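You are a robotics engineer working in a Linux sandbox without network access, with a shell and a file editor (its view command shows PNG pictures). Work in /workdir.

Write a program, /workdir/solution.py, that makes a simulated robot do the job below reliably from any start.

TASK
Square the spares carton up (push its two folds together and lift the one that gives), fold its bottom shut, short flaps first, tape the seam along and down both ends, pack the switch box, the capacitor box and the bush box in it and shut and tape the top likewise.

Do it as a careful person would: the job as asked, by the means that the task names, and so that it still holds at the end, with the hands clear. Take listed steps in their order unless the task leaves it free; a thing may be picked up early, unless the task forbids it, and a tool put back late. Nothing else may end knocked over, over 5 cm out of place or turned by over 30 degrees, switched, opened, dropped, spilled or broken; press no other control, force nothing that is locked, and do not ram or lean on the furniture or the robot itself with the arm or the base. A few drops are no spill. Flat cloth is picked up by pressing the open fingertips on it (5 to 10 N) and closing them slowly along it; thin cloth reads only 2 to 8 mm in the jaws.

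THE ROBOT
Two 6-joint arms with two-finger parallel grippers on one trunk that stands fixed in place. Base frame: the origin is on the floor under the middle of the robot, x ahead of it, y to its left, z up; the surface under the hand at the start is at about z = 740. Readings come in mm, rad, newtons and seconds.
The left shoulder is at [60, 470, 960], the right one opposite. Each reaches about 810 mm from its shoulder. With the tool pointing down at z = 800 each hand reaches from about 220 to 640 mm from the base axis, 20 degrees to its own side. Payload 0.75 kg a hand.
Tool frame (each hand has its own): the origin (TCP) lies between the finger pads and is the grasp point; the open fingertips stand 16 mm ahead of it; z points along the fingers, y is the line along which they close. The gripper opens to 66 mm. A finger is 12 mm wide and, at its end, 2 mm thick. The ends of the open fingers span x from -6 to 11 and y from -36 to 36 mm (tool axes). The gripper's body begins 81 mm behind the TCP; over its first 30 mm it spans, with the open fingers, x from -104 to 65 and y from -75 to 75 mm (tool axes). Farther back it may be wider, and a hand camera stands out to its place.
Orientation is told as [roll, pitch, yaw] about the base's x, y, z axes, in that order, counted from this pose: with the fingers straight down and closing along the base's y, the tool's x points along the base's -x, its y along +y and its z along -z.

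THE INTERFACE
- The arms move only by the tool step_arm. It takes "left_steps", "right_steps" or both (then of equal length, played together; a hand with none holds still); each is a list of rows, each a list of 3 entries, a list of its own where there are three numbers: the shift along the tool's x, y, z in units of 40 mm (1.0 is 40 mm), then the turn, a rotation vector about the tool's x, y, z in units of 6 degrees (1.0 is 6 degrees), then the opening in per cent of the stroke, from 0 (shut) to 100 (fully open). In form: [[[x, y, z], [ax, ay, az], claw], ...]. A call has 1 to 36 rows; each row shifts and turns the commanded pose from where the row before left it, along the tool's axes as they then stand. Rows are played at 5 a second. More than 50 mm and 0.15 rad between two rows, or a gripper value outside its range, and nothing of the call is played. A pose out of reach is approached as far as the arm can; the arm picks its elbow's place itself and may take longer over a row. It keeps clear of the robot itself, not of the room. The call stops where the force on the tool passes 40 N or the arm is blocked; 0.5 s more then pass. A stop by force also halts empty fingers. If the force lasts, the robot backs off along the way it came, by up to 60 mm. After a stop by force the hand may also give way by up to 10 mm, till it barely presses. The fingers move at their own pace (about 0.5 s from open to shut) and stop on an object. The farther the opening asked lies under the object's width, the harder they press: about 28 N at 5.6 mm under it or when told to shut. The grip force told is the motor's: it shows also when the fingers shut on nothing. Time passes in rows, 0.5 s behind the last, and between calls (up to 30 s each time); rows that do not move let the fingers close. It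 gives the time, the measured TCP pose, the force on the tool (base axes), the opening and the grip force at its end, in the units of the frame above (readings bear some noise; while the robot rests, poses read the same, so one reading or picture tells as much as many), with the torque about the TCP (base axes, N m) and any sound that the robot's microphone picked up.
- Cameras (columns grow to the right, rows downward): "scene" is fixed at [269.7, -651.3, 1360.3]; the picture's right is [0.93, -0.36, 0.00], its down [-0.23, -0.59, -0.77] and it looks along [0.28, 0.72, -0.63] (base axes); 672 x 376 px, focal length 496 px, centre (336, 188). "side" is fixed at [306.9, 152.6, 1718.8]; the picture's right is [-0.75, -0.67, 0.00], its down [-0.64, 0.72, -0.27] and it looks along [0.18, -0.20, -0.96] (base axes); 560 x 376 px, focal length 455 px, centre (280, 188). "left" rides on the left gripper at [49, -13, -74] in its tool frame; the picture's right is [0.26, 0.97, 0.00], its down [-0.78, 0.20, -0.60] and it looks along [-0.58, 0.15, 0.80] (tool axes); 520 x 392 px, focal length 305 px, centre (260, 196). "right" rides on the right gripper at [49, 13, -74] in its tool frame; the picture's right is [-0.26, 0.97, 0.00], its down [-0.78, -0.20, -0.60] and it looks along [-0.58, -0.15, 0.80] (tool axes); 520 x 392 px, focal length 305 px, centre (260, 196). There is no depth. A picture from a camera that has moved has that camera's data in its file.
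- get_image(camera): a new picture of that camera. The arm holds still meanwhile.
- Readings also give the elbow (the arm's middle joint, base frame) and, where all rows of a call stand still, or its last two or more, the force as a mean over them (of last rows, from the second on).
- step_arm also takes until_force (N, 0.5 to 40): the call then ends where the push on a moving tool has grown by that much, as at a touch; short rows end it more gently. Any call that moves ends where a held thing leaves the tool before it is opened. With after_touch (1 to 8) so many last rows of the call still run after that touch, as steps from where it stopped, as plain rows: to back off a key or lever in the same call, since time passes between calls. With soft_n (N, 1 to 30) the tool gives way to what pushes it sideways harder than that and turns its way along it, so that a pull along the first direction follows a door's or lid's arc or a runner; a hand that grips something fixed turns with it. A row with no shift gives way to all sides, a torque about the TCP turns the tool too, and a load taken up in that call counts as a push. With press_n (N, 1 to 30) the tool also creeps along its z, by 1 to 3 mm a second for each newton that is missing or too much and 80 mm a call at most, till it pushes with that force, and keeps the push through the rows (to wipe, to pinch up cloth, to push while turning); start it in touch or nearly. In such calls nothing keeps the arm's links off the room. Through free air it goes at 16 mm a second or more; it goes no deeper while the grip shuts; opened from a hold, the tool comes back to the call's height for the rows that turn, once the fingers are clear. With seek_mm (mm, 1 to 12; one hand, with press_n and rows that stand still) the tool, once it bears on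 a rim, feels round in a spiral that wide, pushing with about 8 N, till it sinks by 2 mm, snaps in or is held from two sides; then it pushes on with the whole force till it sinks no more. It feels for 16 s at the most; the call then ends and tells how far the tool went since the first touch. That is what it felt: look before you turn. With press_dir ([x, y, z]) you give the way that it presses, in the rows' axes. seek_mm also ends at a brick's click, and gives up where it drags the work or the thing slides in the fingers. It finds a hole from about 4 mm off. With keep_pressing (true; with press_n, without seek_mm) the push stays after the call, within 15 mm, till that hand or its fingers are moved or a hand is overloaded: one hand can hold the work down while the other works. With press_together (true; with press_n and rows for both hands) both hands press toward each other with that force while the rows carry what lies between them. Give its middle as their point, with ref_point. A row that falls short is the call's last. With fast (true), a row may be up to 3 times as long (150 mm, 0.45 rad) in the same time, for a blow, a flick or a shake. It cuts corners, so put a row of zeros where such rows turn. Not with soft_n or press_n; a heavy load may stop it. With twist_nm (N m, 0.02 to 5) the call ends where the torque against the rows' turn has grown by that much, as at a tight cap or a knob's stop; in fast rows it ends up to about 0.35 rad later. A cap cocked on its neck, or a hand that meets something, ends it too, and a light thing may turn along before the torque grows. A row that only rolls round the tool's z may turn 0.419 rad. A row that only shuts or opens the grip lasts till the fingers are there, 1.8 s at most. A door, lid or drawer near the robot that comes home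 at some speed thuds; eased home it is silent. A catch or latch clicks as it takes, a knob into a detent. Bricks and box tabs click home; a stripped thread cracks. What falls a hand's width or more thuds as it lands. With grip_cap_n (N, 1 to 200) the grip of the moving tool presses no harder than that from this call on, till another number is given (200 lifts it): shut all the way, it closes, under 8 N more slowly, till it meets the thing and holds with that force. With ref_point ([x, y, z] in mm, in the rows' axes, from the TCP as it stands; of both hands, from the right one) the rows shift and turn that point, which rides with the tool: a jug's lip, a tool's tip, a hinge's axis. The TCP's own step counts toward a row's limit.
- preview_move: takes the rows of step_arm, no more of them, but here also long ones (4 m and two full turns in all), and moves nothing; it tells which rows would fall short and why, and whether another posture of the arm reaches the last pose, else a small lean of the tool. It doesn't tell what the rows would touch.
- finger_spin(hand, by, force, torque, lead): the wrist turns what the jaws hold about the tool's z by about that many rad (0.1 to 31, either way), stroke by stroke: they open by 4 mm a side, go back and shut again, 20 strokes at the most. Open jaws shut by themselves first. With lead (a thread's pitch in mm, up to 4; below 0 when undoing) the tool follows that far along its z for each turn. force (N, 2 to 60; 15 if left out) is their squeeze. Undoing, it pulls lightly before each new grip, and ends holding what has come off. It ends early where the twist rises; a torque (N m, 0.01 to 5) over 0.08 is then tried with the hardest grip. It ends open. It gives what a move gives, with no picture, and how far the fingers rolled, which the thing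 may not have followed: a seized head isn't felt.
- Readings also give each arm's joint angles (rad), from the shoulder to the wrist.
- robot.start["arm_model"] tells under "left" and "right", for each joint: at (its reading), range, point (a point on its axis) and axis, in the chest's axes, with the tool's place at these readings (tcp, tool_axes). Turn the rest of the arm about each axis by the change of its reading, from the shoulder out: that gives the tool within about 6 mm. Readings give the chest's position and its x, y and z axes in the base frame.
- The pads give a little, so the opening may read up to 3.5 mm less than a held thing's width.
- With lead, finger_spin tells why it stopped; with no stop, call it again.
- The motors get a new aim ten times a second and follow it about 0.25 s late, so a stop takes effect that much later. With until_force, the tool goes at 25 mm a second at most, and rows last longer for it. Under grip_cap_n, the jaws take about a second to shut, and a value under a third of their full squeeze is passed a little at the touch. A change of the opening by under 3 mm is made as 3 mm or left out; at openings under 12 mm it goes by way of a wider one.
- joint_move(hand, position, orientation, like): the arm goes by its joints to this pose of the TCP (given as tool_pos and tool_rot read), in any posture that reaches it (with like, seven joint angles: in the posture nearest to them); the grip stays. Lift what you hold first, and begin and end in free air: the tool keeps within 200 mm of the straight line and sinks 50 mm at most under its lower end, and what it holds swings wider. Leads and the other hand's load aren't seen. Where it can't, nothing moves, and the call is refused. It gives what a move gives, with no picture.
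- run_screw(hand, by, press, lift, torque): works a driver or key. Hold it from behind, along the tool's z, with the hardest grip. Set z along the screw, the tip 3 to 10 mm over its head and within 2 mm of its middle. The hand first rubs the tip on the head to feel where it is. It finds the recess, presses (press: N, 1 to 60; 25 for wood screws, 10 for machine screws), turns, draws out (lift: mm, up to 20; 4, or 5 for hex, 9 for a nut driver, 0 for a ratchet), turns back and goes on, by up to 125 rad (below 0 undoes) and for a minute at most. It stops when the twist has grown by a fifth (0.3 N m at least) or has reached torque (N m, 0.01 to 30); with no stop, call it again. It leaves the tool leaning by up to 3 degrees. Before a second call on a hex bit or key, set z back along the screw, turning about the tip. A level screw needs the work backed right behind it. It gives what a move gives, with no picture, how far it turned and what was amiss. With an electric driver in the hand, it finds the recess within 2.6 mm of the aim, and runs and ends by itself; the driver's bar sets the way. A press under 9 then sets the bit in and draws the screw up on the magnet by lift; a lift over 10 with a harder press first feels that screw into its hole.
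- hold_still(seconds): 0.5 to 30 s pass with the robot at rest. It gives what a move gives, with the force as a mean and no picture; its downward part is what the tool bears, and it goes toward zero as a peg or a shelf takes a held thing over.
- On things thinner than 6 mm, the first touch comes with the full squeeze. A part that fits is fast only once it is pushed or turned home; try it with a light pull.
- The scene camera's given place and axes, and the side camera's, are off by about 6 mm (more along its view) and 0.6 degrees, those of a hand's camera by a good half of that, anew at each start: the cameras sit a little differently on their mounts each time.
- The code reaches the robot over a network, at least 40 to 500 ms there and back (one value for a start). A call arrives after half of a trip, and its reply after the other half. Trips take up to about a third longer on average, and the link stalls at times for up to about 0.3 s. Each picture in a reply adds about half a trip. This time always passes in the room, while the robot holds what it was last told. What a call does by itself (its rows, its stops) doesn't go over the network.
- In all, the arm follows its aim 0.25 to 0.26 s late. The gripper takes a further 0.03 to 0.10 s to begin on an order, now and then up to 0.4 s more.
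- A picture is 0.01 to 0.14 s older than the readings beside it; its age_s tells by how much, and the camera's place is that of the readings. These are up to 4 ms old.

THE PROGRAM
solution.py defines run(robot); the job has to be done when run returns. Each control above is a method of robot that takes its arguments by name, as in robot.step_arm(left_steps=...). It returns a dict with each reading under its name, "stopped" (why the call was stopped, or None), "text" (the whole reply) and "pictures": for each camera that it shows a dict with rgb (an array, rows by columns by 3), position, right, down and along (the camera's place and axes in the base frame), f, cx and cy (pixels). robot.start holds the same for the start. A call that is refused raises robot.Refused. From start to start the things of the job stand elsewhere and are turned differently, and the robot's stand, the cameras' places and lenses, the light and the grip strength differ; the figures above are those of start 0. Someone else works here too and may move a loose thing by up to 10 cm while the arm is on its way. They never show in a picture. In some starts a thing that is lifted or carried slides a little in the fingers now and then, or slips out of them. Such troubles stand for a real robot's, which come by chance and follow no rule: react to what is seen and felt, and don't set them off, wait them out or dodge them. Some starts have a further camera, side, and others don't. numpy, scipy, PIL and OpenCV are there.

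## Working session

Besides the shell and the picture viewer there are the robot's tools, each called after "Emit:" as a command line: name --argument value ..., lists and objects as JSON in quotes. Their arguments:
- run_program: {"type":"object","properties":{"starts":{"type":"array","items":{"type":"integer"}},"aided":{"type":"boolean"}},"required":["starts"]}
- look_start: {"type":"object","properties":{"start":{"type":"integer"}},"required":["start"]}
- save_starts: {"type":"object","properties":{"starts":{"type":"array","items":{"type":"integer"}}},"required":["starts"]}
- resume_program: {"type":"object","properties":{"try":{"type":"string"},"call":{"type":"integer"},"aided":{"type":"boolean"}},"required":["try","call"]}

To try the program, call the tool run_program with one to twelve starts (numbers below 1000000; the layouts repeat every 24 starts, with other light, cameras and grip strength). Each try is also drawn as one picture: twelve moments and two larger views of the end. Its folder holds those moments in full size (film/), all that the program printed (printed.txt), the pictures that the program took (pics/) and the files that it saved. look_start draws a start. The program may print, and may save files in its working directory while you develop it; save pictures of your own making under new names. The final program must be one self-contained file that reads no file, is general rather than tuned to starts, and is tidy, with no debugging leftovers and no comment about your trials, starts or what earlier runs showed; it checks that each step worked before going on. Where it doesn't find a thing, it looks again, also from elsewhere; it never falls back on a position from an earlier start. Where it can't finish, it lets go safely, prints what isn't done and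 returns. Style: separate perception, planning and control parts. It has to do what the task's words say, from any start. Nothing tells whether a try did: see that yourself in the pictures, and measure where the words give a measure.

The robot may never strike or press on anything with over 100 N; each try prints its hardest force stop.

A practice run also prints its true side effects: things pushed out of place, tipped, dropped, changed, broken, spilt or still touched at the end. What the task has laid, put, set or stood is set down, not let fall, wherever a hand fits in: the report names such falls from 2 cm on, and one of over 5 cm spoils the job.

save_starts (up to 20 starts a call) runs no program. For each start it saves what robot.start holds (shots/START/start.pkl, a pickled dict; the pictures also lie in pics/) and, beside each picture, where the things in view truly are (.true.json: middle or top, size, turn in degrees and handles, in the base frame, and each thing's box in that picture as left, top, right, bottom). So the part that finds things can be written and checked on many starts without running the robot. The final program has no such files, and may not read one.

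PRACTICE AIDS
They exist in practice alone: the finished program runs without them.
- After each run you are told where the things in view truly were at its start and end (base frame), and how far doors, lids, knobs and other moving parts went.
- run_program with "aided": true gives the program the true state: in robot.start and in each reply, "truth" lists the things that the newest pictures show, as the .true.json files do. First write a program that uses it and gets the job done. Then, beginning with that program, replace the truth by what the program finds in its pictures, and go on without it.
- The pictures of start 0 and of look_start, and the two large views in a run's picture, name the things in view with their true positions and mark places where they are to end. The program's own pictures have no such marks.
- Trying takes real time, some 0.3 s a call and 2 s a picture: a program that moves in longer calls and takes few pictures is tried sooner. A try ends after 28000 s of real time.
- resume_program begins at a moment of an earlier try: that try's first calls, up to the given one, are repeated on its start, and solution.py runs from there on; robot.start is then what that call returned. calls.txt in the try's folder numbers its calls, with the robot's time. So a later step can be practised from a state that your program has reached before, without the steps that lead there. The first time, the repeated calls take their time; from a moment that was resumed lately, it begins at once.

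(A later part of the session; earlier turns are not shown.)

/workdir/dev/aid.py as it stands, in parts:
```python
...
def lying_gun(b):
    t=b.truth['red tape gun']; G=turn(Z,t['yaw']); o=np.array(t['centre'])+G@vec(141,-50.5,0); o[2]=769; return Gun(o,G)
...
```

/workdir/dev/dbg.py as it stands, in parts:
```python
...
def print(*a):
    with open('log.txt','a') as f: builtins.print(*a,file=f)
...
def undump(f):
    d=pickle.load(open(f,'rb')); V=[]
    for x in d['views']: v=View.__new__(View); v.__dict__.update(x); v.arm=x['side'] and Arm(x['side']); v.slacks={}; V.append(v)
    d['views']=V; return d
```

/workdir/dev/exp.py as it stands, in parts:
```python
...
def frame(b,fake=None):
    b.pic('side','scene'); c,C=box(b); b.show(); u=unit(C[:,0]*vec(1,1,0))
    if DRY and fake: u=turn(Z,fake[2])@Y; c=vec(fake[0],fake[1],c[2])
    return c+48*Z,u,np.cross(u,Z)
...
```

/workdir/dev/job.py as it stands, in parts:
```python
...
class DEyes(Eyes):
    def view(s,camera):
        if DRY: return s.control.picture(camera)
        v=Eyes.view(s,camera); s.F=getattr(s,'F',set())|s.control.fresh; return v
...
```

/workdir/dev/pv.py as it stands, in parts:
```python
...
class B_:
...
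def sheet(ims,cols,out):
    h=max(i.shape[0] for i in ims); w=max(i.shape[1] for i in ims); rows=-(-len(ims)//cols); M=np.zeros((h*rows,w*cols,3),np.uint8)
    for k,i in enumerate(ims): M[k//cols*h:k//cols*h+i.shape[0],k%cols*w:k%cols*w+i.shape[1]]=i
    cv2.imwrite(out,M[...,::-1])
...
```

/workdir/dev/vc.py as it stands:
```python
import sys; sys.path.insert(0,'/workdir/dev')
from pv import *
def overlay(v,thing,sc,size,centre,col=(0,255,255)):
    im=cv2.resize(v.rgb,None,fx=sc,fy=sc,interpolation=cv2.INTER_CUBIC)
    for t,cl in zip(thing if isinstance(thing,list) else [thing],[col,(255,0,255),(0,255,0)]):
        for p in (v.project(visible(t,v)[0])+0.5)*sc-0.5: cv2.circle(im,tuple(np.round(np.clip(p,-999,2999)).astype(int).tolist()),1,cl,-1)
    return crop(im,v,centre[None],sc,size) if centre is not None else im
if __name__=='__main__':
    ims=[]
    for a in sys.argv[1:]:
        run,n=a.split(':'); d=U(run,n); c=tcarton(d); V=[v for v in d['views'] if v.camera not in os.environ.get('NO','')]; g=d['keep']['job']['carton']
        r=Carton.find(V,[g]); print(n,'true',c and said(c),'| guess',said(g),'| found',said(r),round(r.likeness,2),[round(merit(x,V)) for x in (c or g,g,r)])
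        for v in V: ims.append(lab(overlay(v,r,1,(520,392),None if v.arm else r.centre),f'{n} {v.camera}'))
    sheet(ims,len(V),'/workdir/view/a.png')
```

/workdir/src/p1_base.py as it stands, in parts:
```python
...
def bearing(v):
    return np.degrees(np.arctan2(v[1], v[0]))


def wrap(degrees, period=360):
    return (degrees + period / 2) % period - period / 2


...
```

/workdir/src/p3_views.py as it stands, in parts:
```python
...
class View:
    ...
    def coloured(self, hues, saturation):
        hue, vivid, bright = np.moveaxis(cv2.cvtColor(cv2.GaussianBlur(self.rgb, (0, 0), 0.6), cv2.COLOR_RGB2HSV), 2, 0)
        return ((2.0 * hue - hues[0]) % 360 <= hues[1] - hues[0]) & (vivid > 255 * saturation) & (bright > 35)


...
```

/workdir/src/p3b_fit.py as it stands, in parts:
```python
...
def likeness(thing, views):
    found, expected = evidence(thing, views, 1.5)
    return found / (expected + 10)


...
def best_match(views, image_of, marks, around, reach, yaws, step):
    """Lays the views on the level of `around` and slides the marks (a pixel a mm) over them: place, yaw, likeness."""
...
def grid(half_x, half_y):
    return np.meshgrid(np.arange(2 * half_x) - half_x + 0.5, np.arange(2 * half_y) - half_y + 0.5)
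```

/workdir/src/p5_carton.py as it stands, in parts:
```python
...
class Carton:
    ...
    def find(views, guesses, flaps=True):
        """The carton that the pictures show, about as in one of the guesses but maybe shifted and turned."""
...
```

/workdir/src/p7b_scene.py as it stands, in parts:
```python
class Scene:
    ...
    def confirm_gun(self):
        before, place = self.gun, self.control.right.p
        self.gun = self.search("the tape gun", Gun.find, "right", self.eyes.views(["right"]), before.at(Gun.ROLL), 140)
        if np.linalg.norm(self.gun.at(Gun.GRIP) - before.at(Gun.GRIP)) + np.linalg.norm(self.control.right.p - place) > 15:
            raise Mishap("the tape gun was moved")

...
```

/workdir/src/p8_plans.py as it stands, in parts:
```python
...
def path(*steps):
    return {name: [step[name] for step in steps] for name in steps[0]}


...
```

```bash
cd /workdir; cat src/p3_views.py; cat dev/aid.py | head -150; cat tools/c.sh; ls dev tools
```

```text
# ---------------------------------------------------------------------------
# Perception: pictures, and where the cameras and the arms truly are.
# ---------------------------------------------------------------------------

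TABLE = 740.0
EDGE_FLOOR = 0.038


class View:
    """One picture. `place` and `axes` (right, down, along) follow the calibration."""

    def __init__(self, camera, picture, hand=None):
        self.camera, self.rgb = camera, np.ascontiguousarray(picture["rgb"], np.uint8)
        self.f, self.centre = picture["f"], vec(picture["cx"], picture["cy"]) - 0.5
        self.place = vec(*picture["position"])
        self.axes = Rotation.from_matrix(np.transpose([picture[k] for k in ("right", "down", "along")])).as_matrix()
        self.arm, self.slacks = hand and hand.arm, {}
        self.joints = hand and hand.read_joints
        p, R = self.arm.pose(self.joints) if hand else (np.zeros(3), np.eye(3))
        self.mounted = R.T @ (self.place - p), R.T @ self.axes

    def correct(self, errors):
        """Errors: shift and turn of the camera on its mount, then the offsets of its arm's joints."""
        p, R = self.arm.pose(self.joints + errors[6:]) if self.arm else (np.zeros(3), np.eye(3))
        self.place = p + R @ (self.mounted[0] + errors[:3])
        self.axes = R @ from_rotvec(errors[3:6]) @ self.mounted[1]
        return self

    def project(self, points):
        local = (points - self.place) @ self.axes
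        return self.centre + self.f * local[..., :2] / np.maximum(local[..., 2:], 1)

    def rays(self, pixels):
        flat = (pixels - self.centre) / self.f
        return flat @ self.axes[:, :2].T + self.axes[:, 2]

    def on_level(self, pixels, z):
        rays = self.rays(pixels)
        return self.place + rays * (z - self.place[2]) / rays[..., 2:]

    def homography(self, origin, across, down):
        """From the pixels of a map, which lies at `origin` with these steps, to the picture's."""
        K = np.array([[self.f, 0, self.centre[0]], [0, self.f, self.centre[1]], [0, 0, 1]])
        return K @ self.axes.T @ np.column_stack([across, down, origin - self.place])

    def mapped(self, image, origin, across, down, size):
        """An image of this view as it lies on a plane, and where the plane is in the picture."""
        H = self.homography(origin, across, down)
        flags = cv2.INTER_LINEAR | cv2.WARP_INVERSE_MAP
        ahead = H[2, 0] * np.arange(size[0]) + H[2, 1] * np.arange(size[1])[:, None] + H[2, 2] > 0
        seen = cv2.warpPerspective((~self.robot).astype(np.uint8) * 255, H, size, flags=flags) == 255
        return cv2.warpPerspective(image, H, size, flags=flags), seen & ahead

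    @cached_property
    def robot(self):
        """Where the picture shows large dark grey parts."""
        smooth = cv2.GaussianBlur(self.rgb, (0, 0), 1).astype(float)
        top, low = smooth.max(axis=2), smooth.min(axis=2)
        dark = ((top - low < 0.27 * top + 4) & (top < 110) | (top < 32)).astype(np.uint8)
        size = 9 if self.arm else 5
        return cv2.dilate(cv2.morphologyEx(dark, cv2.MORPH_OPEN, np.ones((size, size))), np.ones((7, 7))) > 0

    @cached_property
    def edges(self):
        """For each of twelve directions, how surely an edge runs that way through each pixel (0 to 1)."""
        image, (x, y) = np.log(self.rgb.astype(np.float32) + 14), np.meshgrid(*[np.arange(-5.0, 6)] * 2)
        energy = []
        for angle in range(0, 180, 15):
            along, across = x * cos(angle) + y * sin(angle), y * cos(angle) - x * sin(angle)
            kernel = across * np.exp(-along ** 2 / 15 - across ** 2 / 1.8)
            kernel[np.abs(kernel) < 0.03] = 0
            energy.append(cv2.transform(cv2.filter2D(image, -1, kernel / (kernel * across).sum()) ** 2, np.ones((1, 3))))
        return np.array(energy) / (cv2.dilate(np.max(energy, axis=0), np.ones((5, 5))) + EDGE_FLOOR ** 2)

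    def evidence(self, slack):
        """By how much the edges, seen within about `slack` mm, stand out from those around."""
        def blurred(image, width):
            for _ in range(3):
                image = cv2.blur(image, (2 * round(width) + 1,) * 2)
            return image

        if slack not in self.slacks:
            width = max(0.6, slack * self.f / (280 if self.arm else 880))
            self.slacks[slack] = np.float32(np.hypot(width, 0.8)) * np.array([
                cv2.GaussianBlur(image, (0, 0), width) - blurred(image, 2.5 * width + 4) for image in self.edges])
        return self.slacks[slack]

    def crossing(self, points, tangents):
        """For edges through these points: their pixels, which of the twelve directions they take, and their normals."""
        pixels = self.project(points)
        run = self.project(points + tangents) - pixels
        angle = np.arctan2(run[:, 1], run[:, 0])
        return pixels, np.round(angle * 12 / np.pi) % 12, np.column_stack([-np.sin(angle), np.cos(angle)])

    def support(self, points, tangents, slack, shifts=np.zeros((1, 3))):
        """The evidence for edges through these points along the tangents, for each shift of them."""
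        columns, rows = np.moveaxis(self.project(points + shifts[:, None]), 2, 0)
        where = (self.crossing(points, tangents)[1] + 0 * rows, rows, columns)
        return ndimage.map_coordinates(self.evidence(slack), where, order=int(len(shifts) == 1)).sum(axis=1)

    def nearest_edges(self, points, tangents, slack):
        """Across each edge: its normal in pixels a mm, how many mm off the picture has it, and how surely."""
        pixels, direction, normals = self.crossing(points, tangents)
        scale = self.f / np.maximum((points - self.place) @ self.axes[:, 2], 120)[:, None]
        offsets = np.linspace(-2 * slack, 2 * slack, 41)
        columns, rows = np.moveaxis(pixels + offsets[:, None, None] * normals * scale, 2, 0)
        strength = ndimage.map_coordinates(self.edges, (direction + 0 * rows, rows, columns), order=1)
        best = (strength * np.exp(-0.3 * (offsets[:, None] / slack) ** 2)).argmax(axis=0)
        return normals / scale, offsets[best], strength[best, np.arange(len(best))]

    def shows(self, points):
        return ndimage.map_coordinates(~self.robot, self.project(points).T[::-1], order=0)

    def coloured(self, hues, saturation):
        hue, vivid, bright = np.moveaxis(cv2.cvtColor(cv2.GaussianBlur(self.rgb, (0, 0), 0.6), cv2.COLOR_RGB2HSV), 2, 0)
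        return ((2.0 * hue - hues[0]) % 360 <= hues[1] - hues[0]) & (vivid > 255 * saturation) & (bright > 35)


def table_features(view):
    """Features of the picture as laid on the table: places there, turns, descriptors and pixels."""
    origin, across, down = vec(720, 420, TABLE + 5), -Y / 1.2, -X / 1.2
    grey, seen = view.mapped(cv2.cvtColor(view.rgb, cv2.COLOR_RGB2GRAY), origin, across, down, (1010, 580))
    mask = cv2.erode(seen.astype(np.uint8), np.ones((7, 7)))
    points, descriptors = cv2.SIFT_create(contrastThreshold=0.008).detectAndCompute(grey, mask)
    if len(points) < 2:
        return None
    best = np.argsort([-point.response for point in points])[:1500]
    places = np.array([points[i].pt for i in best]) - 0.25
    pixels = cv2.perspectiveTransform(places[None], view.homography(origin, across, down))[0]
    return places, np.array([points[i].angle for i in best]), descriptors[best], pixels


def matched_pixels(a, b):
    """The pixels at which two pictures show the same spots of the table top."""
    pairs = np.array([(first.queryIdx, first.trainIdx) for first, second in cv2.BFMatcher().knnMatch(a[2], b[2], k=2)
                      if first.distance < 0.78 * second.distance], int).reshape(-1, 2)
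    i, j = pairs.T
    near = (np.linalg.norm(a[0][i] - b[0][j], axis=1) < 150) & (np.abs(wrap(a[1][i] - b[1][j])) < 25)
    i, j = i[near], j[near]
    agree = cv2.findHomography(a[0][i], b[0][j], cv2.RANSAC, 5.0)[1] if len(i) >= 12 else None
    if agree is None or agree.sum() < 10:
        return None
    return a[3][i[agree[:, 0] > 0]], b[3][j[agree[:, 0] > 0]]


class Calibration:
    """Joint offsets and camera mounts, from spots of the table top that several pictures show."""

    FIXED_SPREAD = vec(6, 6, 6, 0.01, 0.01, 0.01)
    HAND_SPREAD = vec(4.5, 2.5, 4.5, 0.004, 0.004, 0.004, 0.01, 0.009, 0.005, 0.04, 0.025, 0.03)

    def __init__(self, views):
        self.views = views
        spreads = {view.camera: self.HAND_SPREAD if view.arm else self.FIXED_SPREAD for view in views}
        ends = np.cumsum([len(spread) for spread in spreads.values()])
        self.slices = {name: slice(end - len(spreads[name]), end) for name, end in zip(spreads, ends)}
        self.spread = np.concatenate(list(spreads.values()))
        self.values = np.zeros(len(self.spread))
        features = [table_features(view) for view in views]
        self.pairs = [(views[i], views[j], *pixels) for i in range(len(views)) for j in range(i)
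                      if features[i] and features[j] and (pixels := matched_pixels(features[i], features[j]))]

    def errors(self, camera):
        return (self.values * self.spread)[self.slices[camera]]

    def misses(self, values, level):
        """For each match, in pixels: how far the rays miss each other, and their meeting its expected level."""
        self.values = values
        for view in self.views:
            view.correct(self.errors(view.camera))
        out = []
        for a, b, pixels_a, pixels_b in self.pairs:
            on_a, on_b = a.on_level(pixels_a, TABLE), b.on_level(pixels_b, TABLE)
            height, doubt = level(on_a)
            slope_a, slope_b = ((on - view.place)[:, :2] / (TABLE - view.place[2]) for on, view in ((on_a, a), (on_b, b)))
            parallax = slope_a - slope_b
            miss = (on_a - on_b)[:, :2] + parallax * height[:, None]
            size = np.linalg.norm(parallax, axis=1) + 1e-6
            grain = np.hypot(*(np.linalg.norm(on - view.place, axis=1) / view.f for on, view in ((on_a, a), (on_b, b))))
            out.append(np.column_stack([(miss[:, 0] * parallax[:, 1] - miss[:, 1] * parallax[:, 0]) / size / grain,
                                        (miss * parallax).sum(axis=1) / size / np.hypot(grain, size * doubt / 0.3)]))
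        return np.vstack(out)

    def solve(self, level, scales):
        """`level` gives the expected height over the table at given places, and its doubt."""
        share = np.concatenate([np.full(len(pair[2]), 1 / max(len(pair[2]), 25)) for pair in self.pairs])
        for scale in scales:
            values = self.values
            miss = self.misses(values, level)
            J = np.array([(self.misses(values + 0.01 * step, level) - miss).ravel() / 0.01
                          for step in np.eye(len(values))])
            weight = np.repeat(share / (1 + (miss ** 2).sum(axis=1) / scale ** 2), 2) / (0.4 * scale) ** 2
            self.values = values - np.linalg.solve((J * weight) @ J.T + np.eye(len(values)),
                                                   (J * weight) @ miss.ravel() + values)
        return np.median(np.linalg.norm(self.misses(self.values, level), axis=1))


def any_level(places):
    return np.full(len(places), 5.0), np.full(len(places), 6.0)
"""the job with the truth in place of perception"""
from dbg import *
import dbg
def true_carton(b,guess):
    b.pic('side'); 
    if len([k for k in b.fresh if 'flap' in k or 'wall' in k])<9: F=set(b.fresh); b.pic('scene'); b.fresh|=F
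    T=b.truth; c,C=box(b); lying=abs(C[2,2])<0.7; closed=guess.closed if guess else False
    w=[180-T[k]['now'] if k=='back wall' else T[k]['now'] for k in ('left wall','right wall','back wall') if k in b.fresh]
    shear=w[0] if w else 90
    end='top' if (C[2,2]>0 if not lying else C[0,2]<0) else 'bottom'
    yaw=wrap(T['spares carton']['yaw']+90-20,180)+20 if 'spares carton' in b.fresh else np.degrees(np.arctan2(-C[0,0],C[1,0]))
    if lying:
        if end=='top' and C[2,1]<0: pass
        if abs(shear-90)>6: c=vec(*T['spares carton']['centre'])
        return Carton(c[0],c[1],yaw,True,end=='top',shear)
    u=vec(-sin(yaw),cos(yaw),0); v=np.cross(u,Z); fl=[]
    for d in (u,-u,v,-v):
        i=np.argmax([C[:,0]@d,-C[:,0]@d,C[:,1]@d,-C[:,1]@d]); fl.append(T[f"{('left','right','back','front')[i]} {end} flap"]['now'])
    return Carton(c[0],c[1],yaw,False,end=='top',shear if C[:,1]@v*(C[:,0]@u)>0 else 180-shear,fl)
def true_box(b,kind):
    t=b.truth[kind.name]; return Box(kind,vec(*t['centre'])+kind.size[2]/2*Z,t['yaw'])
def lying_gun(b):
    t=b.truth['red tape gun']; G=turn(Z,t['yaw']); o=np.array(t['centre'])+G@vec(141,-50.5,0); o[2]=769; return Gun(o,G)
def said(c): return f"[{c.x:.0f} {c.y:.0f}] yaw {c.yaw:.1f} {'lying' if c.lying else 'up'} sh {c.shear:.1f} {I(c.flaps)}"
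#!/bin/bash
# compact log: tools/c.sh RUN START [first STEP regex]
grep 'SEE\|STEP\|STOP\|SOUND\|UNREACH\|SHORT\|cut short\|GRIP\|BOX\|GUN\|FAILED\|DONE\|Trouble\|Error\|NOTE\|CPU' /workdir/runs/$1_start$2/log.txt | sed 's/ from call / #/; s/   SOUND //' | awk -v p="${3:-.}" '$0~p{f=1} f' | cut -c1-${W:-150} | uniq -c | sed 's/^ *1 //'
dev:
__pycache__
aid.py
ba.py
ba2.py
ba3.py
caltest.py
clear.py
dbg.py
design.py
ed.py
exp.py
flaps.py
geo.py
job.py
kin.py
layouts.py
lib.py
lib2.py
pv.py
scan.py
shape.py
tails.py
tape.py
tcarton.py
tr.py
tthings.py
vc.py
vt.py

tools:
c.sh
crop.py
d.sh
dry.py
fitf.py
fitk.py
last.sh
lg.sh
log.sh
montage.py
rect.py
show.sh
```

```bash
cd /workdir; cat dev/dbg.py | head -120; ls runs/073_start7/obs | head -60; cat dev/tthings.py | head -60
```

```text
"""development wrapper: loads src/p*.py, logs, keeps the truth and the state for resuming"""
import glob,os,pickle,builtins,time,sys,re,traceback
for _f in sorted(glob.glob('/workdir/src/p*.py')): exec(compile(open(_f).read(),_f,'exec'),globals())
Kind.__new__.__defaults__=(0.4,)
np.set_printoptions(precision=1,suppress=True,linewidth=220)
DRY=os.getcwd().startswith('/tmp/dry')
def print(*a):
    with open('log.txt','a') as f: builtins.print(*a,file=f)
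cv2.setNumThreads(1)
def I(v): return '['+' '.join(str(int(round(x))) for x in v)+']'
def load(run,n):
    while not os.path.exists(f:=f'/workdir/runs/{run}/st/{n}.pkl'): n-=1
    d=pickle.load(open(f,'rb'))
    while 'left_tool_pos' not in d['r']:
        n-=1
        if os.path.exists(f:=f'/workdir/runs/{run}/st/{n}.pkl'): d['r']={**pickle.load(open(f,'rb'))['r'],**d['r']}
    return d
_Control=Control
class Control(_Control):
    def __init__(s,robot,run=None,n=0):
        s.truth={}; s.n=n; s.fresh=set(); s.quiet=False; s.keep={}
        if run:
            d=load(run,n); s.truth=d['truth']; s.robot=robot; s.cameras=['scene','side','left','right']; s.keep=d.get('keep',{})
            s.hands={h:Hand(h,sg,d['r']) for h,sg in SIDES}; s.left,s.right=s.hands['left'],s.hands['right']; s.r=d['r']
            for h,hand in s.hands.items():
                if 'hands' in d: hand.__dict__.update(d['hands'][h]); hand.arm.offsets=d['hands'][h].get('offsets',np.zeros(6)); hand.load=hand.load or Load()
                else: hand.aim=d['cmd'][h]; hand.gap=d['claw'][h]*0.66
            s.note(d['r'])
        else:
            super().__init__(robot); s.note(robot.start)
        s.obstacles=s.blocks
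    def blocks(s):
        B=[block_between((245,-900,700),(1000,900,740)),block_between((-400,-900,700),(160,900,835)),block_between((615,-250,700),(900,160,1005)),block_between((320,190,700),(610,370,780))]
        K=s.keep
        if 'home' in K and not K.get('held'): o,G=K['home']; B.append(Block(o+G@vec(-141,50.5,0),G,vec(154,63,29)))
        x=K.get('fake') or box(s)
        if x and not K.get('flat'):
            import clear; fl={n:t['now'] for n,t in s.truth.items() if 'flap' in n}; fl.update(K.get('flaps',{}))
            for n,o,A,lo,hi in clear.panels(*x,fl): B.append(Block(o+A@(vec(*lo)+hi)/2,A,(vec(*hi)-lo)/2))
        return B
    def note(s,r):
        if 'left_tool_pos' in r: s.r={k:v for k,v in r.items() if k!='pictures'}
        if r.get('truth') is not None:
            s.fresh=set()
            for t in r['truth']:
                k=t['name'].replace('spares carton ',''); t=dict(t); s.truth[k]=t; s.fresh.add(k)
                if 'gauge' in s.keep:
                    A,d,a=s.keep['gauge']
                    for f in ('centre','pivot','top'):
                        if f in t: t[f]=A@t[f]+d
                    if 'handles' in t: t['handles']=[A@x+d for x in t['handles']]
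                    if 'yaw' in t: t['yaw']+=a
        s.save()
    def save(s):
        os.makedirs('st',exist_ok=True)
        if hasattr(s,'job'): s.keep['job']={k:getattr(s.job,k) for k in ('flat','carton','gun','held','boxes','outcomes','packed','taped','tray') if hasattr(s.job,k)}
        pickle.dump(dict(truth=s.truth,r=s.r,keep=s.keep,hands={h:{k:v for k,v in x.__dict__.items() if k!='arm'}|{'offsets':x.arm.offsets} for h,x in s.hands.items()}),open(f'st/{s.n}.pkl','wb'))
    def call(s,control,**k):
        r=super().call(control,**k); s.n+=1; s.note(r)
        if m:=re.search(r'[^\n]*(out of reach|fell short|falls short)[^\n]*',r.get('text','')): print('   SHORT',m.group(0))
        if r.get('stopped'): print('   STOPPED',r['stopped'])
        if m:=re.search(r'[^\n]*(sound|heard)[^\n]*',r.get('text','')): print('   SOUND',m.group(0))
        return r
    def move(s,paths,*a,**k):
        s.wanted={h:g[-1] for h,g in as_paths(paths).items()}; return super().move(paths,*a,**k)
    def swing(s,paths,*a,**k):
        s.wanted={h:g[0] for h,g in as_paths(paths).items()}; s.swinging=True
        try: super().swing(paths,*a,**k)
        finally: s.swinging=False
    def play(s,plan,rest,**k):
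        for h,st in plan.items():
            arm=s.hands[h].arm; p,R=arm.pose(st[-1][0]); w=s.wanted[h]; room=min(arm.room(x[0]) for x in (st[-1:] if getattr(s,'swinging',0) else st))
            if np.linalg.norm(p-w.p)>2 or angle_between(R,w.R)>2.5 or room<0.09: print('   UNREACH',s.n+1,h,I(w.p),I(p-w.p),round(angle_between(R,w.R),1),'room',round(room,2),st[-1][0])
        try: super().play(plan,rest,**k)
        finally: s.save(); s.show(plan)
    def show(s,hs=()):
        t=f"#{s.n} {s.r['t']:.0f}s"
        for h in hs:
            x=s.hands[h]; t+=f" |{h[0]} {I(x.p)} e{I(x.p-s.wanted[h].p)} F{I(x.force)}"+(f" o{x.opening:.0f}" if x.gap<1.5<x.opening else '')
        T=s.truth; f=lambda e:' '.join(f"{T[k]['now']:.0f}" if (k:=f'{w} {e} flap') in s.fresh else '-' for w in ('front','back','left','right'))
        w=[180-T[k]['now'] if k=='back wall' else T[k]['now'] for k in ('left wall','right wall','back wall') if k in s.fresh]
        b=box(s)
        if b: c,C=b; t+=f" || {I(c)} y{np.degrees(np.arctan2(-C[0,0],C[1,0])):.0f} w{I(C[:,2]*100)}"
        print(t,f"a{w[0] if w else -1:.0f} B[{f('bottom')}] T[{f('top')}]")
    def pic(s,*cams):
        for c in cams: p=s.picture(c)
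        return p
def box(b):
    """centre of the wall box and its axes: to the left wall, to the back wall, to the top"""
    T=b.truth; pts={'spares carton':(0,-76.5,0)}
    for e,s in (('top',1),('bottom',-1)):
        pts[f'front {e} flap']=(0,-76.5,48*s); pts[f'back {e} flap']=(0,76.5,48*s); pts[f'left {e} flap']=(111.5,0,44*s); pts[f'right {e} flap']=(-111.5,0,44*s)
    pts.update({'left wall':(111.5,0,0),'right wall':(-111.5,0,0),'back wall':(0,76.5,0)})
    ks=[k for k in pts if k in b.fresh]
    if len(ks)<3: return None
    P=np.array([pts[k] for k in ks],float); Q=np.array([T[k]['pivot' if 'flap' in k else 'centre'] for k in ks])
    if np.linalg.matrix_rank(P-P.mean(0),1)<2: return None
    R=Rotation.align_vectors(Q-Q.mean(0),P-P.mean(0))[0].as_matrix()
    return Q.mean(0)-R@P.mean(0),R
def true_gun(b,G0):
    if 'red tape gun' not in b.fresh: return None
    t=b.truth['red tape gun']; c=np.array(t['centre']); d=np.array(t['handles'][0])-c
    def f(v):
        G=from_rotvec(v)@G0
        return np.r_[G@vec(-93,-17,0.3)-d,1.5*(np.degrees(np.arccos(np.clip(G[2,2],-1,1)))-t['tilt'])*(t['tilt']>5),3*v]
    G=from_rotvec(least_squares(f,np.zeros(3)+1e-3).x)@G0
    return c+G@vec(141,-50.5,0),G

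class Cal:
    def __init__(s,E): s.E=E
    def errors(s,n): return s.E[n]
def true_flat(b):
    t=b.truth['spares carton']; c=vec(*t['centre'])+turn(Z,t['yaw'])@vec(75,0,0); return FlatCarton(c[0],c[1],t['yaw']+90)
def wrapped(f):
    try: f()
    except Exception as e: print('FAILED',''.join(traceback.format_exception(e)[-6:]))
def begin(robot,run=None,n=0):
    b=Control(robot,run,n)
    if run:
        e=Eyes(b,b.keep['fixed']); e.calibration=Cal(b.keep['cal'])
031_survey.pkl
037_confirm_flat.pkl
046_look.pkl
051_confirm_flat.pkl
064_look.pkl
069_confirm_carton_confirm_carton.pkl
081_look.pkl
087_confirm_carton_confirm_carton.pkl
098_look.pkl
103_confirm_carton_confirm_carton.pkl
113_look.pkl
118_confirm_carton_confirm_carton.pkl
133_look.pkl
138_confirm_carton_confirm_carton.pkl
147_look.pkl
151_confirm_gun.pkl
155_search.pkl
162_look.pkl
166_confirm_gun.pkl
170_search.pkl
177_look.pkl
181_confirm_gun.pkl
185_search.pkl
192_look.pkl
196_confirm_gun.pkl
200_search.pkl
207_look.pkl
211_confirm_gun.pkl
215_search.pkl
222_look.pkl
import sys; sys.path.insert(0,'/workdir/dev')
from vc import *
for f in sorted(glob.glob('/workdir/runs/06[157]_start*/obs/*survey.pkl')):
    d=undump(f); V=[v for v in d['views'] if v.camera not in os.environ.get('NO','')]; b=B_(d); t=time.time()
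    g=Gun.find(V,vec(470,-50,740),480); s=f"{f[14:25]} gun {I(g.origin[:2])} L{g.likeness:.2f}"
    if 'red tape gun' in b.truth: tg=lying_gun(b); s+=f" e{(g.origin-tg.origin)[:2]} {wrap(bearing(g.frame[:,0])-bearing(tg.frame[:,0])):.1f}"
    for k in BOXES:
        x=Box.find(k,V,vec(470,-50,744),480); tx=true_box(b,k); s+=f" | {(x.top-tx.top)[:2]} {wrap(x.yaw-tx.yaw,180):.1f} L{x.likeness:.2f}"
    print(s,round(time.time()-t,1),flush=True)
```

```bash
cd /workdir; sed -n 120,200p dev/dbg.py; cat dev/vc.py; cat > /tmp/g.py <<'E'
import sys; sys.path.insert(0,'/workdir/dev')
from vc import *
import builtins
for f in sorted(glob.glob('/workdir/runs/073_start*/obs/*confirm_gun.pkl')):
    d=undump(f); V=d['views']; b=B_(d)
    tg=lying_gun(b)
    g=Gun.find(V,tg.at(Gun.ROLL),140)
    x, y = grid(210, 62)
    marks = (np.hypot(x, y) < 37) | (x > -189) & (x < -67) & (np.abs(y + 26.5) < 12)
    hub, yaw, alike = best_match(V, lambda view: view.coloured((-20, 15), 0.4), marks, vec(*tg.at(Gun.ROLL)[:2], 789), 140, range(-180, 180, 4), 3)
    builtins.print(f[14:45],[v.camera for v in V],round(likeness(g,V),2),round(alike,2),round(likeness(tg,V),2),[round(likeness(tg,[v]),2) for v in V],(g.origin-tg.origin),round(wrap(bearing(g.frame[:,0])-bearing(tg.frame[:,0])),1))
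E
cd /tmp; timeout 500 python3 /tmp/g.py
```

```text
        e=Eyes(b,b.keep['fixed']); e.calibration=Cal(b.keep['cal'])
        if DRY: e.view=lambda c:b.picture(c)
        return b,e
    b.keep['flat']=True; b.keep['check']=False; b.keep['fixed']={k:dict(position=v['position']) for k,v in robot.start['pictures'].items()}; e=Eyes(b,b.keep['fixed'])
    if DRY:
        e.view=lambda c:b.picture(c)
        for j in e.SURVEY: b.swing({n:Goal(*h.arm.pose(vec(*j)),66) for n,h in b.hands.items()},rest=3); b.pic('left','right')
        e.look_at(vec(430,-40,740)); return b,e
    t0=time.time(); V,miss=e.survey(); f=FlatCarton.find(V); b.pic('side'); t=true_flat(b); a=f.yaw-t.yaw; A=turn(Z,a)
    b.keep['cal']={n:e.calibration.errors(n) for n in e.calibration.slices}; b.keep['gauge']=(A,f.middle-A@t.middle,a); b.keep['found']=f; b.pic('side')
    print('CAL miss',round(miss,2),'pairs',len(e.calibration.pairs),'like',round(f.likeness,2),'gauge',f.middle-t.middle,round(a,1),'single',[(v.camera,I((g:=FlatCarton.find([v])).middle[:2]-f.middle[:2]),round(g.likeness,2)) for v in V[-4:]])
    for n,x in b.keep['cal'].items(): print('   ',n,I(x*np.r_[1,1,1,[1000]*9][:len(x)]))
    dump(b,'survey',V); return b,e
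def dump(b,label,V):
    if DRY: return
    os.makedirs('obs',exist_ok=True)
    pickle.dump(dict(views=[{k:x for k,x in v.__dict__.items() if k not in('arm','robot','edges','slacks','hsv')}|{'side':v.arm and -v.arm.sense} for v in V],truth={k:b.truth[k] for k in b.fresh},alltruth=b.truth,keep=b.keep,hands={n:(h.p,h.R,h.opening) for n,h in b.hands.items()}),open(f'obs/{b.n:03d}_{label}.pkl','wb'))
def undump(f):
    d=pickle.load(open(f,'rb')); V=[]
    for x in d['views']: v=View.__new__(View); v.__dict__.update(x); v.arm=x['side'] and Arm(x['side']); v.slacks={}; V.append(v)
    d['views']=V; return d
import sys; sys.path.insert(0,'/workdir/dev')
from pv import *
def overlay(v,thing,sc,size,centre,col=(0,255,255)):
    im=cv2.resize(v.rgb,None,fx=sc,fy=sc,interpolation=cv2.INTER_CUBIC)
    for t,cl in zip(thing if isinstance(thing,list) else [thing],[col,(255,0,255),(0,255,0)]):
        for p in (v.project(visible(t,v)[0])+0.5)*sc-0.5: cv2.circle(im,tuple(np.round(np.clip(p,-999,2999)).astype(int).tolist()),1,cl,-1)
    return crop(im,v,centre[None],sc,size) if centre is not None else im
if __name__=='__main__':
    ims=[]
    for a in sys.argv[1:]:
        run,n=a.split(':'); d=U(run,n); c=tcarton(d); V=[v for v in d['views'] if v.camera not in os.environ.get('NO','')]; g=d['keep']['job']['carton']
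        r=Carton.find(V,[g]); print(n,'true',c and said(c),'| guess',said(g),'| found',said(r),round(r.likeness,2),[round(merit(x,V)) for x in (c or g,g,r)])
        for v in V: ims.append(lab(overlay(v,r,1,(520,392),None if v.arm else r.centre),f'{n} {v.camera}'))
    sheet(ims,len(V),'/workdir/view/a.png')
073_start1/obs/151_confirm_gun. ['scene', 'side', 'right'] 0.3 0.97 0.24 [np.float64(0.22), np.float64(0.23), np.float64(0.23)] [1.4 1.4 0. ] 0.2
073_start1/obs/202_confirm_gun. ['scene', 'side', 'right'] 0.3 0.96 0.26 [np.float64(0.29), np.float64(0.27), np.float64(0.13)] [1.1 1.  0. ] 0.4
073_start1/obs/253_confirm_gun. ['scene', 'side', 'right'] 0.28 0.96 0.25 [np.float64(0.24), np.float64(0.23), np.float64(0.23)] [0.9 2.4 0. ] 0.6
073_start1/obs/304_confirm_gun. ['scene', 'side', 'right'] 0.29 0.96 0.26 [np.float64(0.25), np.float64(0.23), np.float64(0.27)] [0.8 2.3 0. ] 0.6
073_start1/obs/355_confirm_gun. ['scene', 'side', 'right'] 0.29 0.97 0.27 [np.float64(0.26), np.float64(0.25), np.float64(0.25)] [1.3 2.1 0. ] 0.3
073_start11/obs/151_confirm_gun ['scene', 'side', 'right'] 0.37 0.93 0.31 [np.float64(0.38), np.float64(0.36), np.float64(0.13)] [1.2 0.5 0. ] 0.4
073_start11/obs/200_confirm_gun ['scene', 'side', 'right'] 0.36 0.93 0.27 [np.float64(0.32), np.float64(0.35), np.float64(0.05)] [2.1 1.  0. ] 0.6
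073_start11/obs/249_confirm_gun ['scene', 'side', 'right'] 0.36 0.92 0.27 [np.float64(0.33), np.float64(0.37), np.float64(0.04)] [1.7 0.7 0. ] 0.5
073_start11/obs/298_confirm_gun ['scene', 'side', 'right'] 0.36 0.93 0.28 [np.float64(0.3), np.float64(0.37), np.float64(0.1)] [ 1.5 -0.1  0. ] 0.2
073_start11/obs/347_confirm_gun ['scene', 'side', 'right'] 0.36 0.93 0.27 [np.float64(0.31), np.float64(0.35), np.float64(0.07)] [ 0.9 -1.1  0. ] -0.3
073_start19/obs/151_confirm_gun ['scene', 'side', 'right'] 0.32 0.93 0.23 [np.float64(0.33), np.float64(0.27), np.float64(-0.01)] [2.5 1.4 0. ] 0.8
073_start19/obs/200_confirm_gun ['scene', 'side', 'right'] 0.33 0.93 0.28 [np.float64(0.32), np.float64(0.3), np.float64(0.14)] [1.4 0.3 0. ] 0.3
073_start19/obs/249_confirm_gun ['scene', 'side', 'right'] 0.32 0.93 0.27 [np.float64(0.31), np.float64(0.29), np.float64(0.14)] [1.8 0.8 0. ] 0.4
073_start19/obs/298_confirm_gun ['scene', 'side', 'right'] 0.32 0.94 0.3 [np.float64(0.33), np.float64(0.32), np.float64(0.19)] [ 0.4 -0.6  0. ] -0.1
073_start19/obs/347_confirm_gun ['scene', 'side', 'right'] 0.32 0.93 0.26 [np.float64(0.33), np.float64(0.26), np.float64(0.1)] [2.2 1.9 0. ] 0.8
073_start6/obs/150_confirm_gun. ['scene', 'side', 'right'] 0.25 0.9 0.19 [np.float64(0.3), np.float64(0.12), np.float64(0.18)] [0.5 1.9 0. ] 0.2
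073_start6/obs/161_confirm_gun. ['scene', 'side', 'right'] 0.23 0.91 0.19 [np.float64(0.3), np.float64(0.11), np.float64(0.2)] [0.6 1.6 0. ] 0.2
073_start6/obs/211_confirm_gun. ['scene', 'side', 'right'] 0.25 0.92 0.24 [np.float64(0.33), np.float64(0.16), np.float64(0.26)] [0.6 1.8 0. ] 0.4
073_start6/obs/260_confirm_gun. ['scene', 'side', 'right'] 0.25 0.92 0.21 [np.float64(0.33), np.float64(0.15), np.float64(0.18)] [0.9 1.9 0. ] 0.6
073_start6/obs/309_confirm_gun. ['scene', 'side', 'right'] 0.23 0.94 0.14 [np.float64(0.19), np.float64(0.13), np.float64(0.1)] [0.7 3.6 0. ] 0.4
073_start7/obs/151_confirm_gun. ['scene', 'side', 'right'] 0.01 0.58 0.25 [np.float64(0.17), np.float64(0.3), np.float64(0.23)] [-339.5  138.4    0. ] 152.5
073_start7/obs/166_confirm_gun. ['scene', 'side', 'right'] 0.04 0.58 0.25 [np.float64(0.17), np.float64(0.3), np.float64(0.25)] [-346.8  126.4    0. ] 156.5
073_start7/obs/181_confirm_gun. ['scene', 'side', 'right'] 0.04 0.57 0.24 [np.float64(0.16), np.float64(0.29), np.float64(0.22)] [-347.8  127.4    0. ] 156.2
073_start7/obs/196_confirm_gun. ['scene', 'side', 'right'] 0.04 0.57 0.24 [np.float64(0.17), np.float64(0.3), np.float64(0.21)] [-347.3  125.7    0. ] 156.6
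073_start7/obs/211_confirm_gun. ['scene', 'side', 'right'] 0.04 0.59 0.25 [np.float64(0.18), np.float64(0.3), np.float64(0.24)] [-348.1  125.2    0. ] 156.7
073_start9/obs/150_confirm_gun. ['scene', 'side', 'right'] 0.32 0.94 0.26 [np.float64(0.31), np.float64(0.31), np.float64(0.12)] [-2.3 -1.1  0. ] -0.5
073_start9/obs/199_confirm_gun. ['scene', 'side', 'right'] 0.27 0.93 0.25 [np.float64(0.32), np.float64(0.31), np.float64(0.09)] [-1.9  0.3  0. ] 0.1
073_start9/obs/248_confirm_gun. ['scene', 'side', 'right'] 0.27 0.93 0.22 [np.float64(0.28), np.float64(0.29), np.float64(0.06)] [-1.4  1.3  0. ] 0.5
073_start9/obs/297_confirm_gun. ['scene', 'side', 'right'] 0.29 0.94 0.25 [np.float64(0.34), np.float64(0.3), np.float64(0.1)] [-2.4 -1.   0. ] -0.4
073_start9/obs/346_confirm_gun. ['scene', 'side', 'right'] 0.26 0.96 0.23 [np.float64(0.35), np.float64(0.29), np.float64(0.06)] [-1.2  0.   0. ] -0.2
```

```bash
cd /workdir; cat > /tmp/g.py <<'E'
import sys; sys.path.insert(0,'/workdir/dev')
from vc import *
d=undump('/workdir/runs/073_start7/obs/151_confirm_gun.pkl'); V=d['views']; ims=[]
for v in V:
    ims.append(cv2.resize(v.rgb,(520,340)))
for v in V:
    m=v.coloured((-20,15),0.4); im=v.rgb.copy(); im[m]=(0,255,0); im[v.robot]//=2; ims.append(cv2.resize(im,(520,340)))
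sheet(ims,3,'/workdir/view/a.png')
E
cd /tmp; timeout 500 python3 /tmp/g.py
```

```text
(no output)
```

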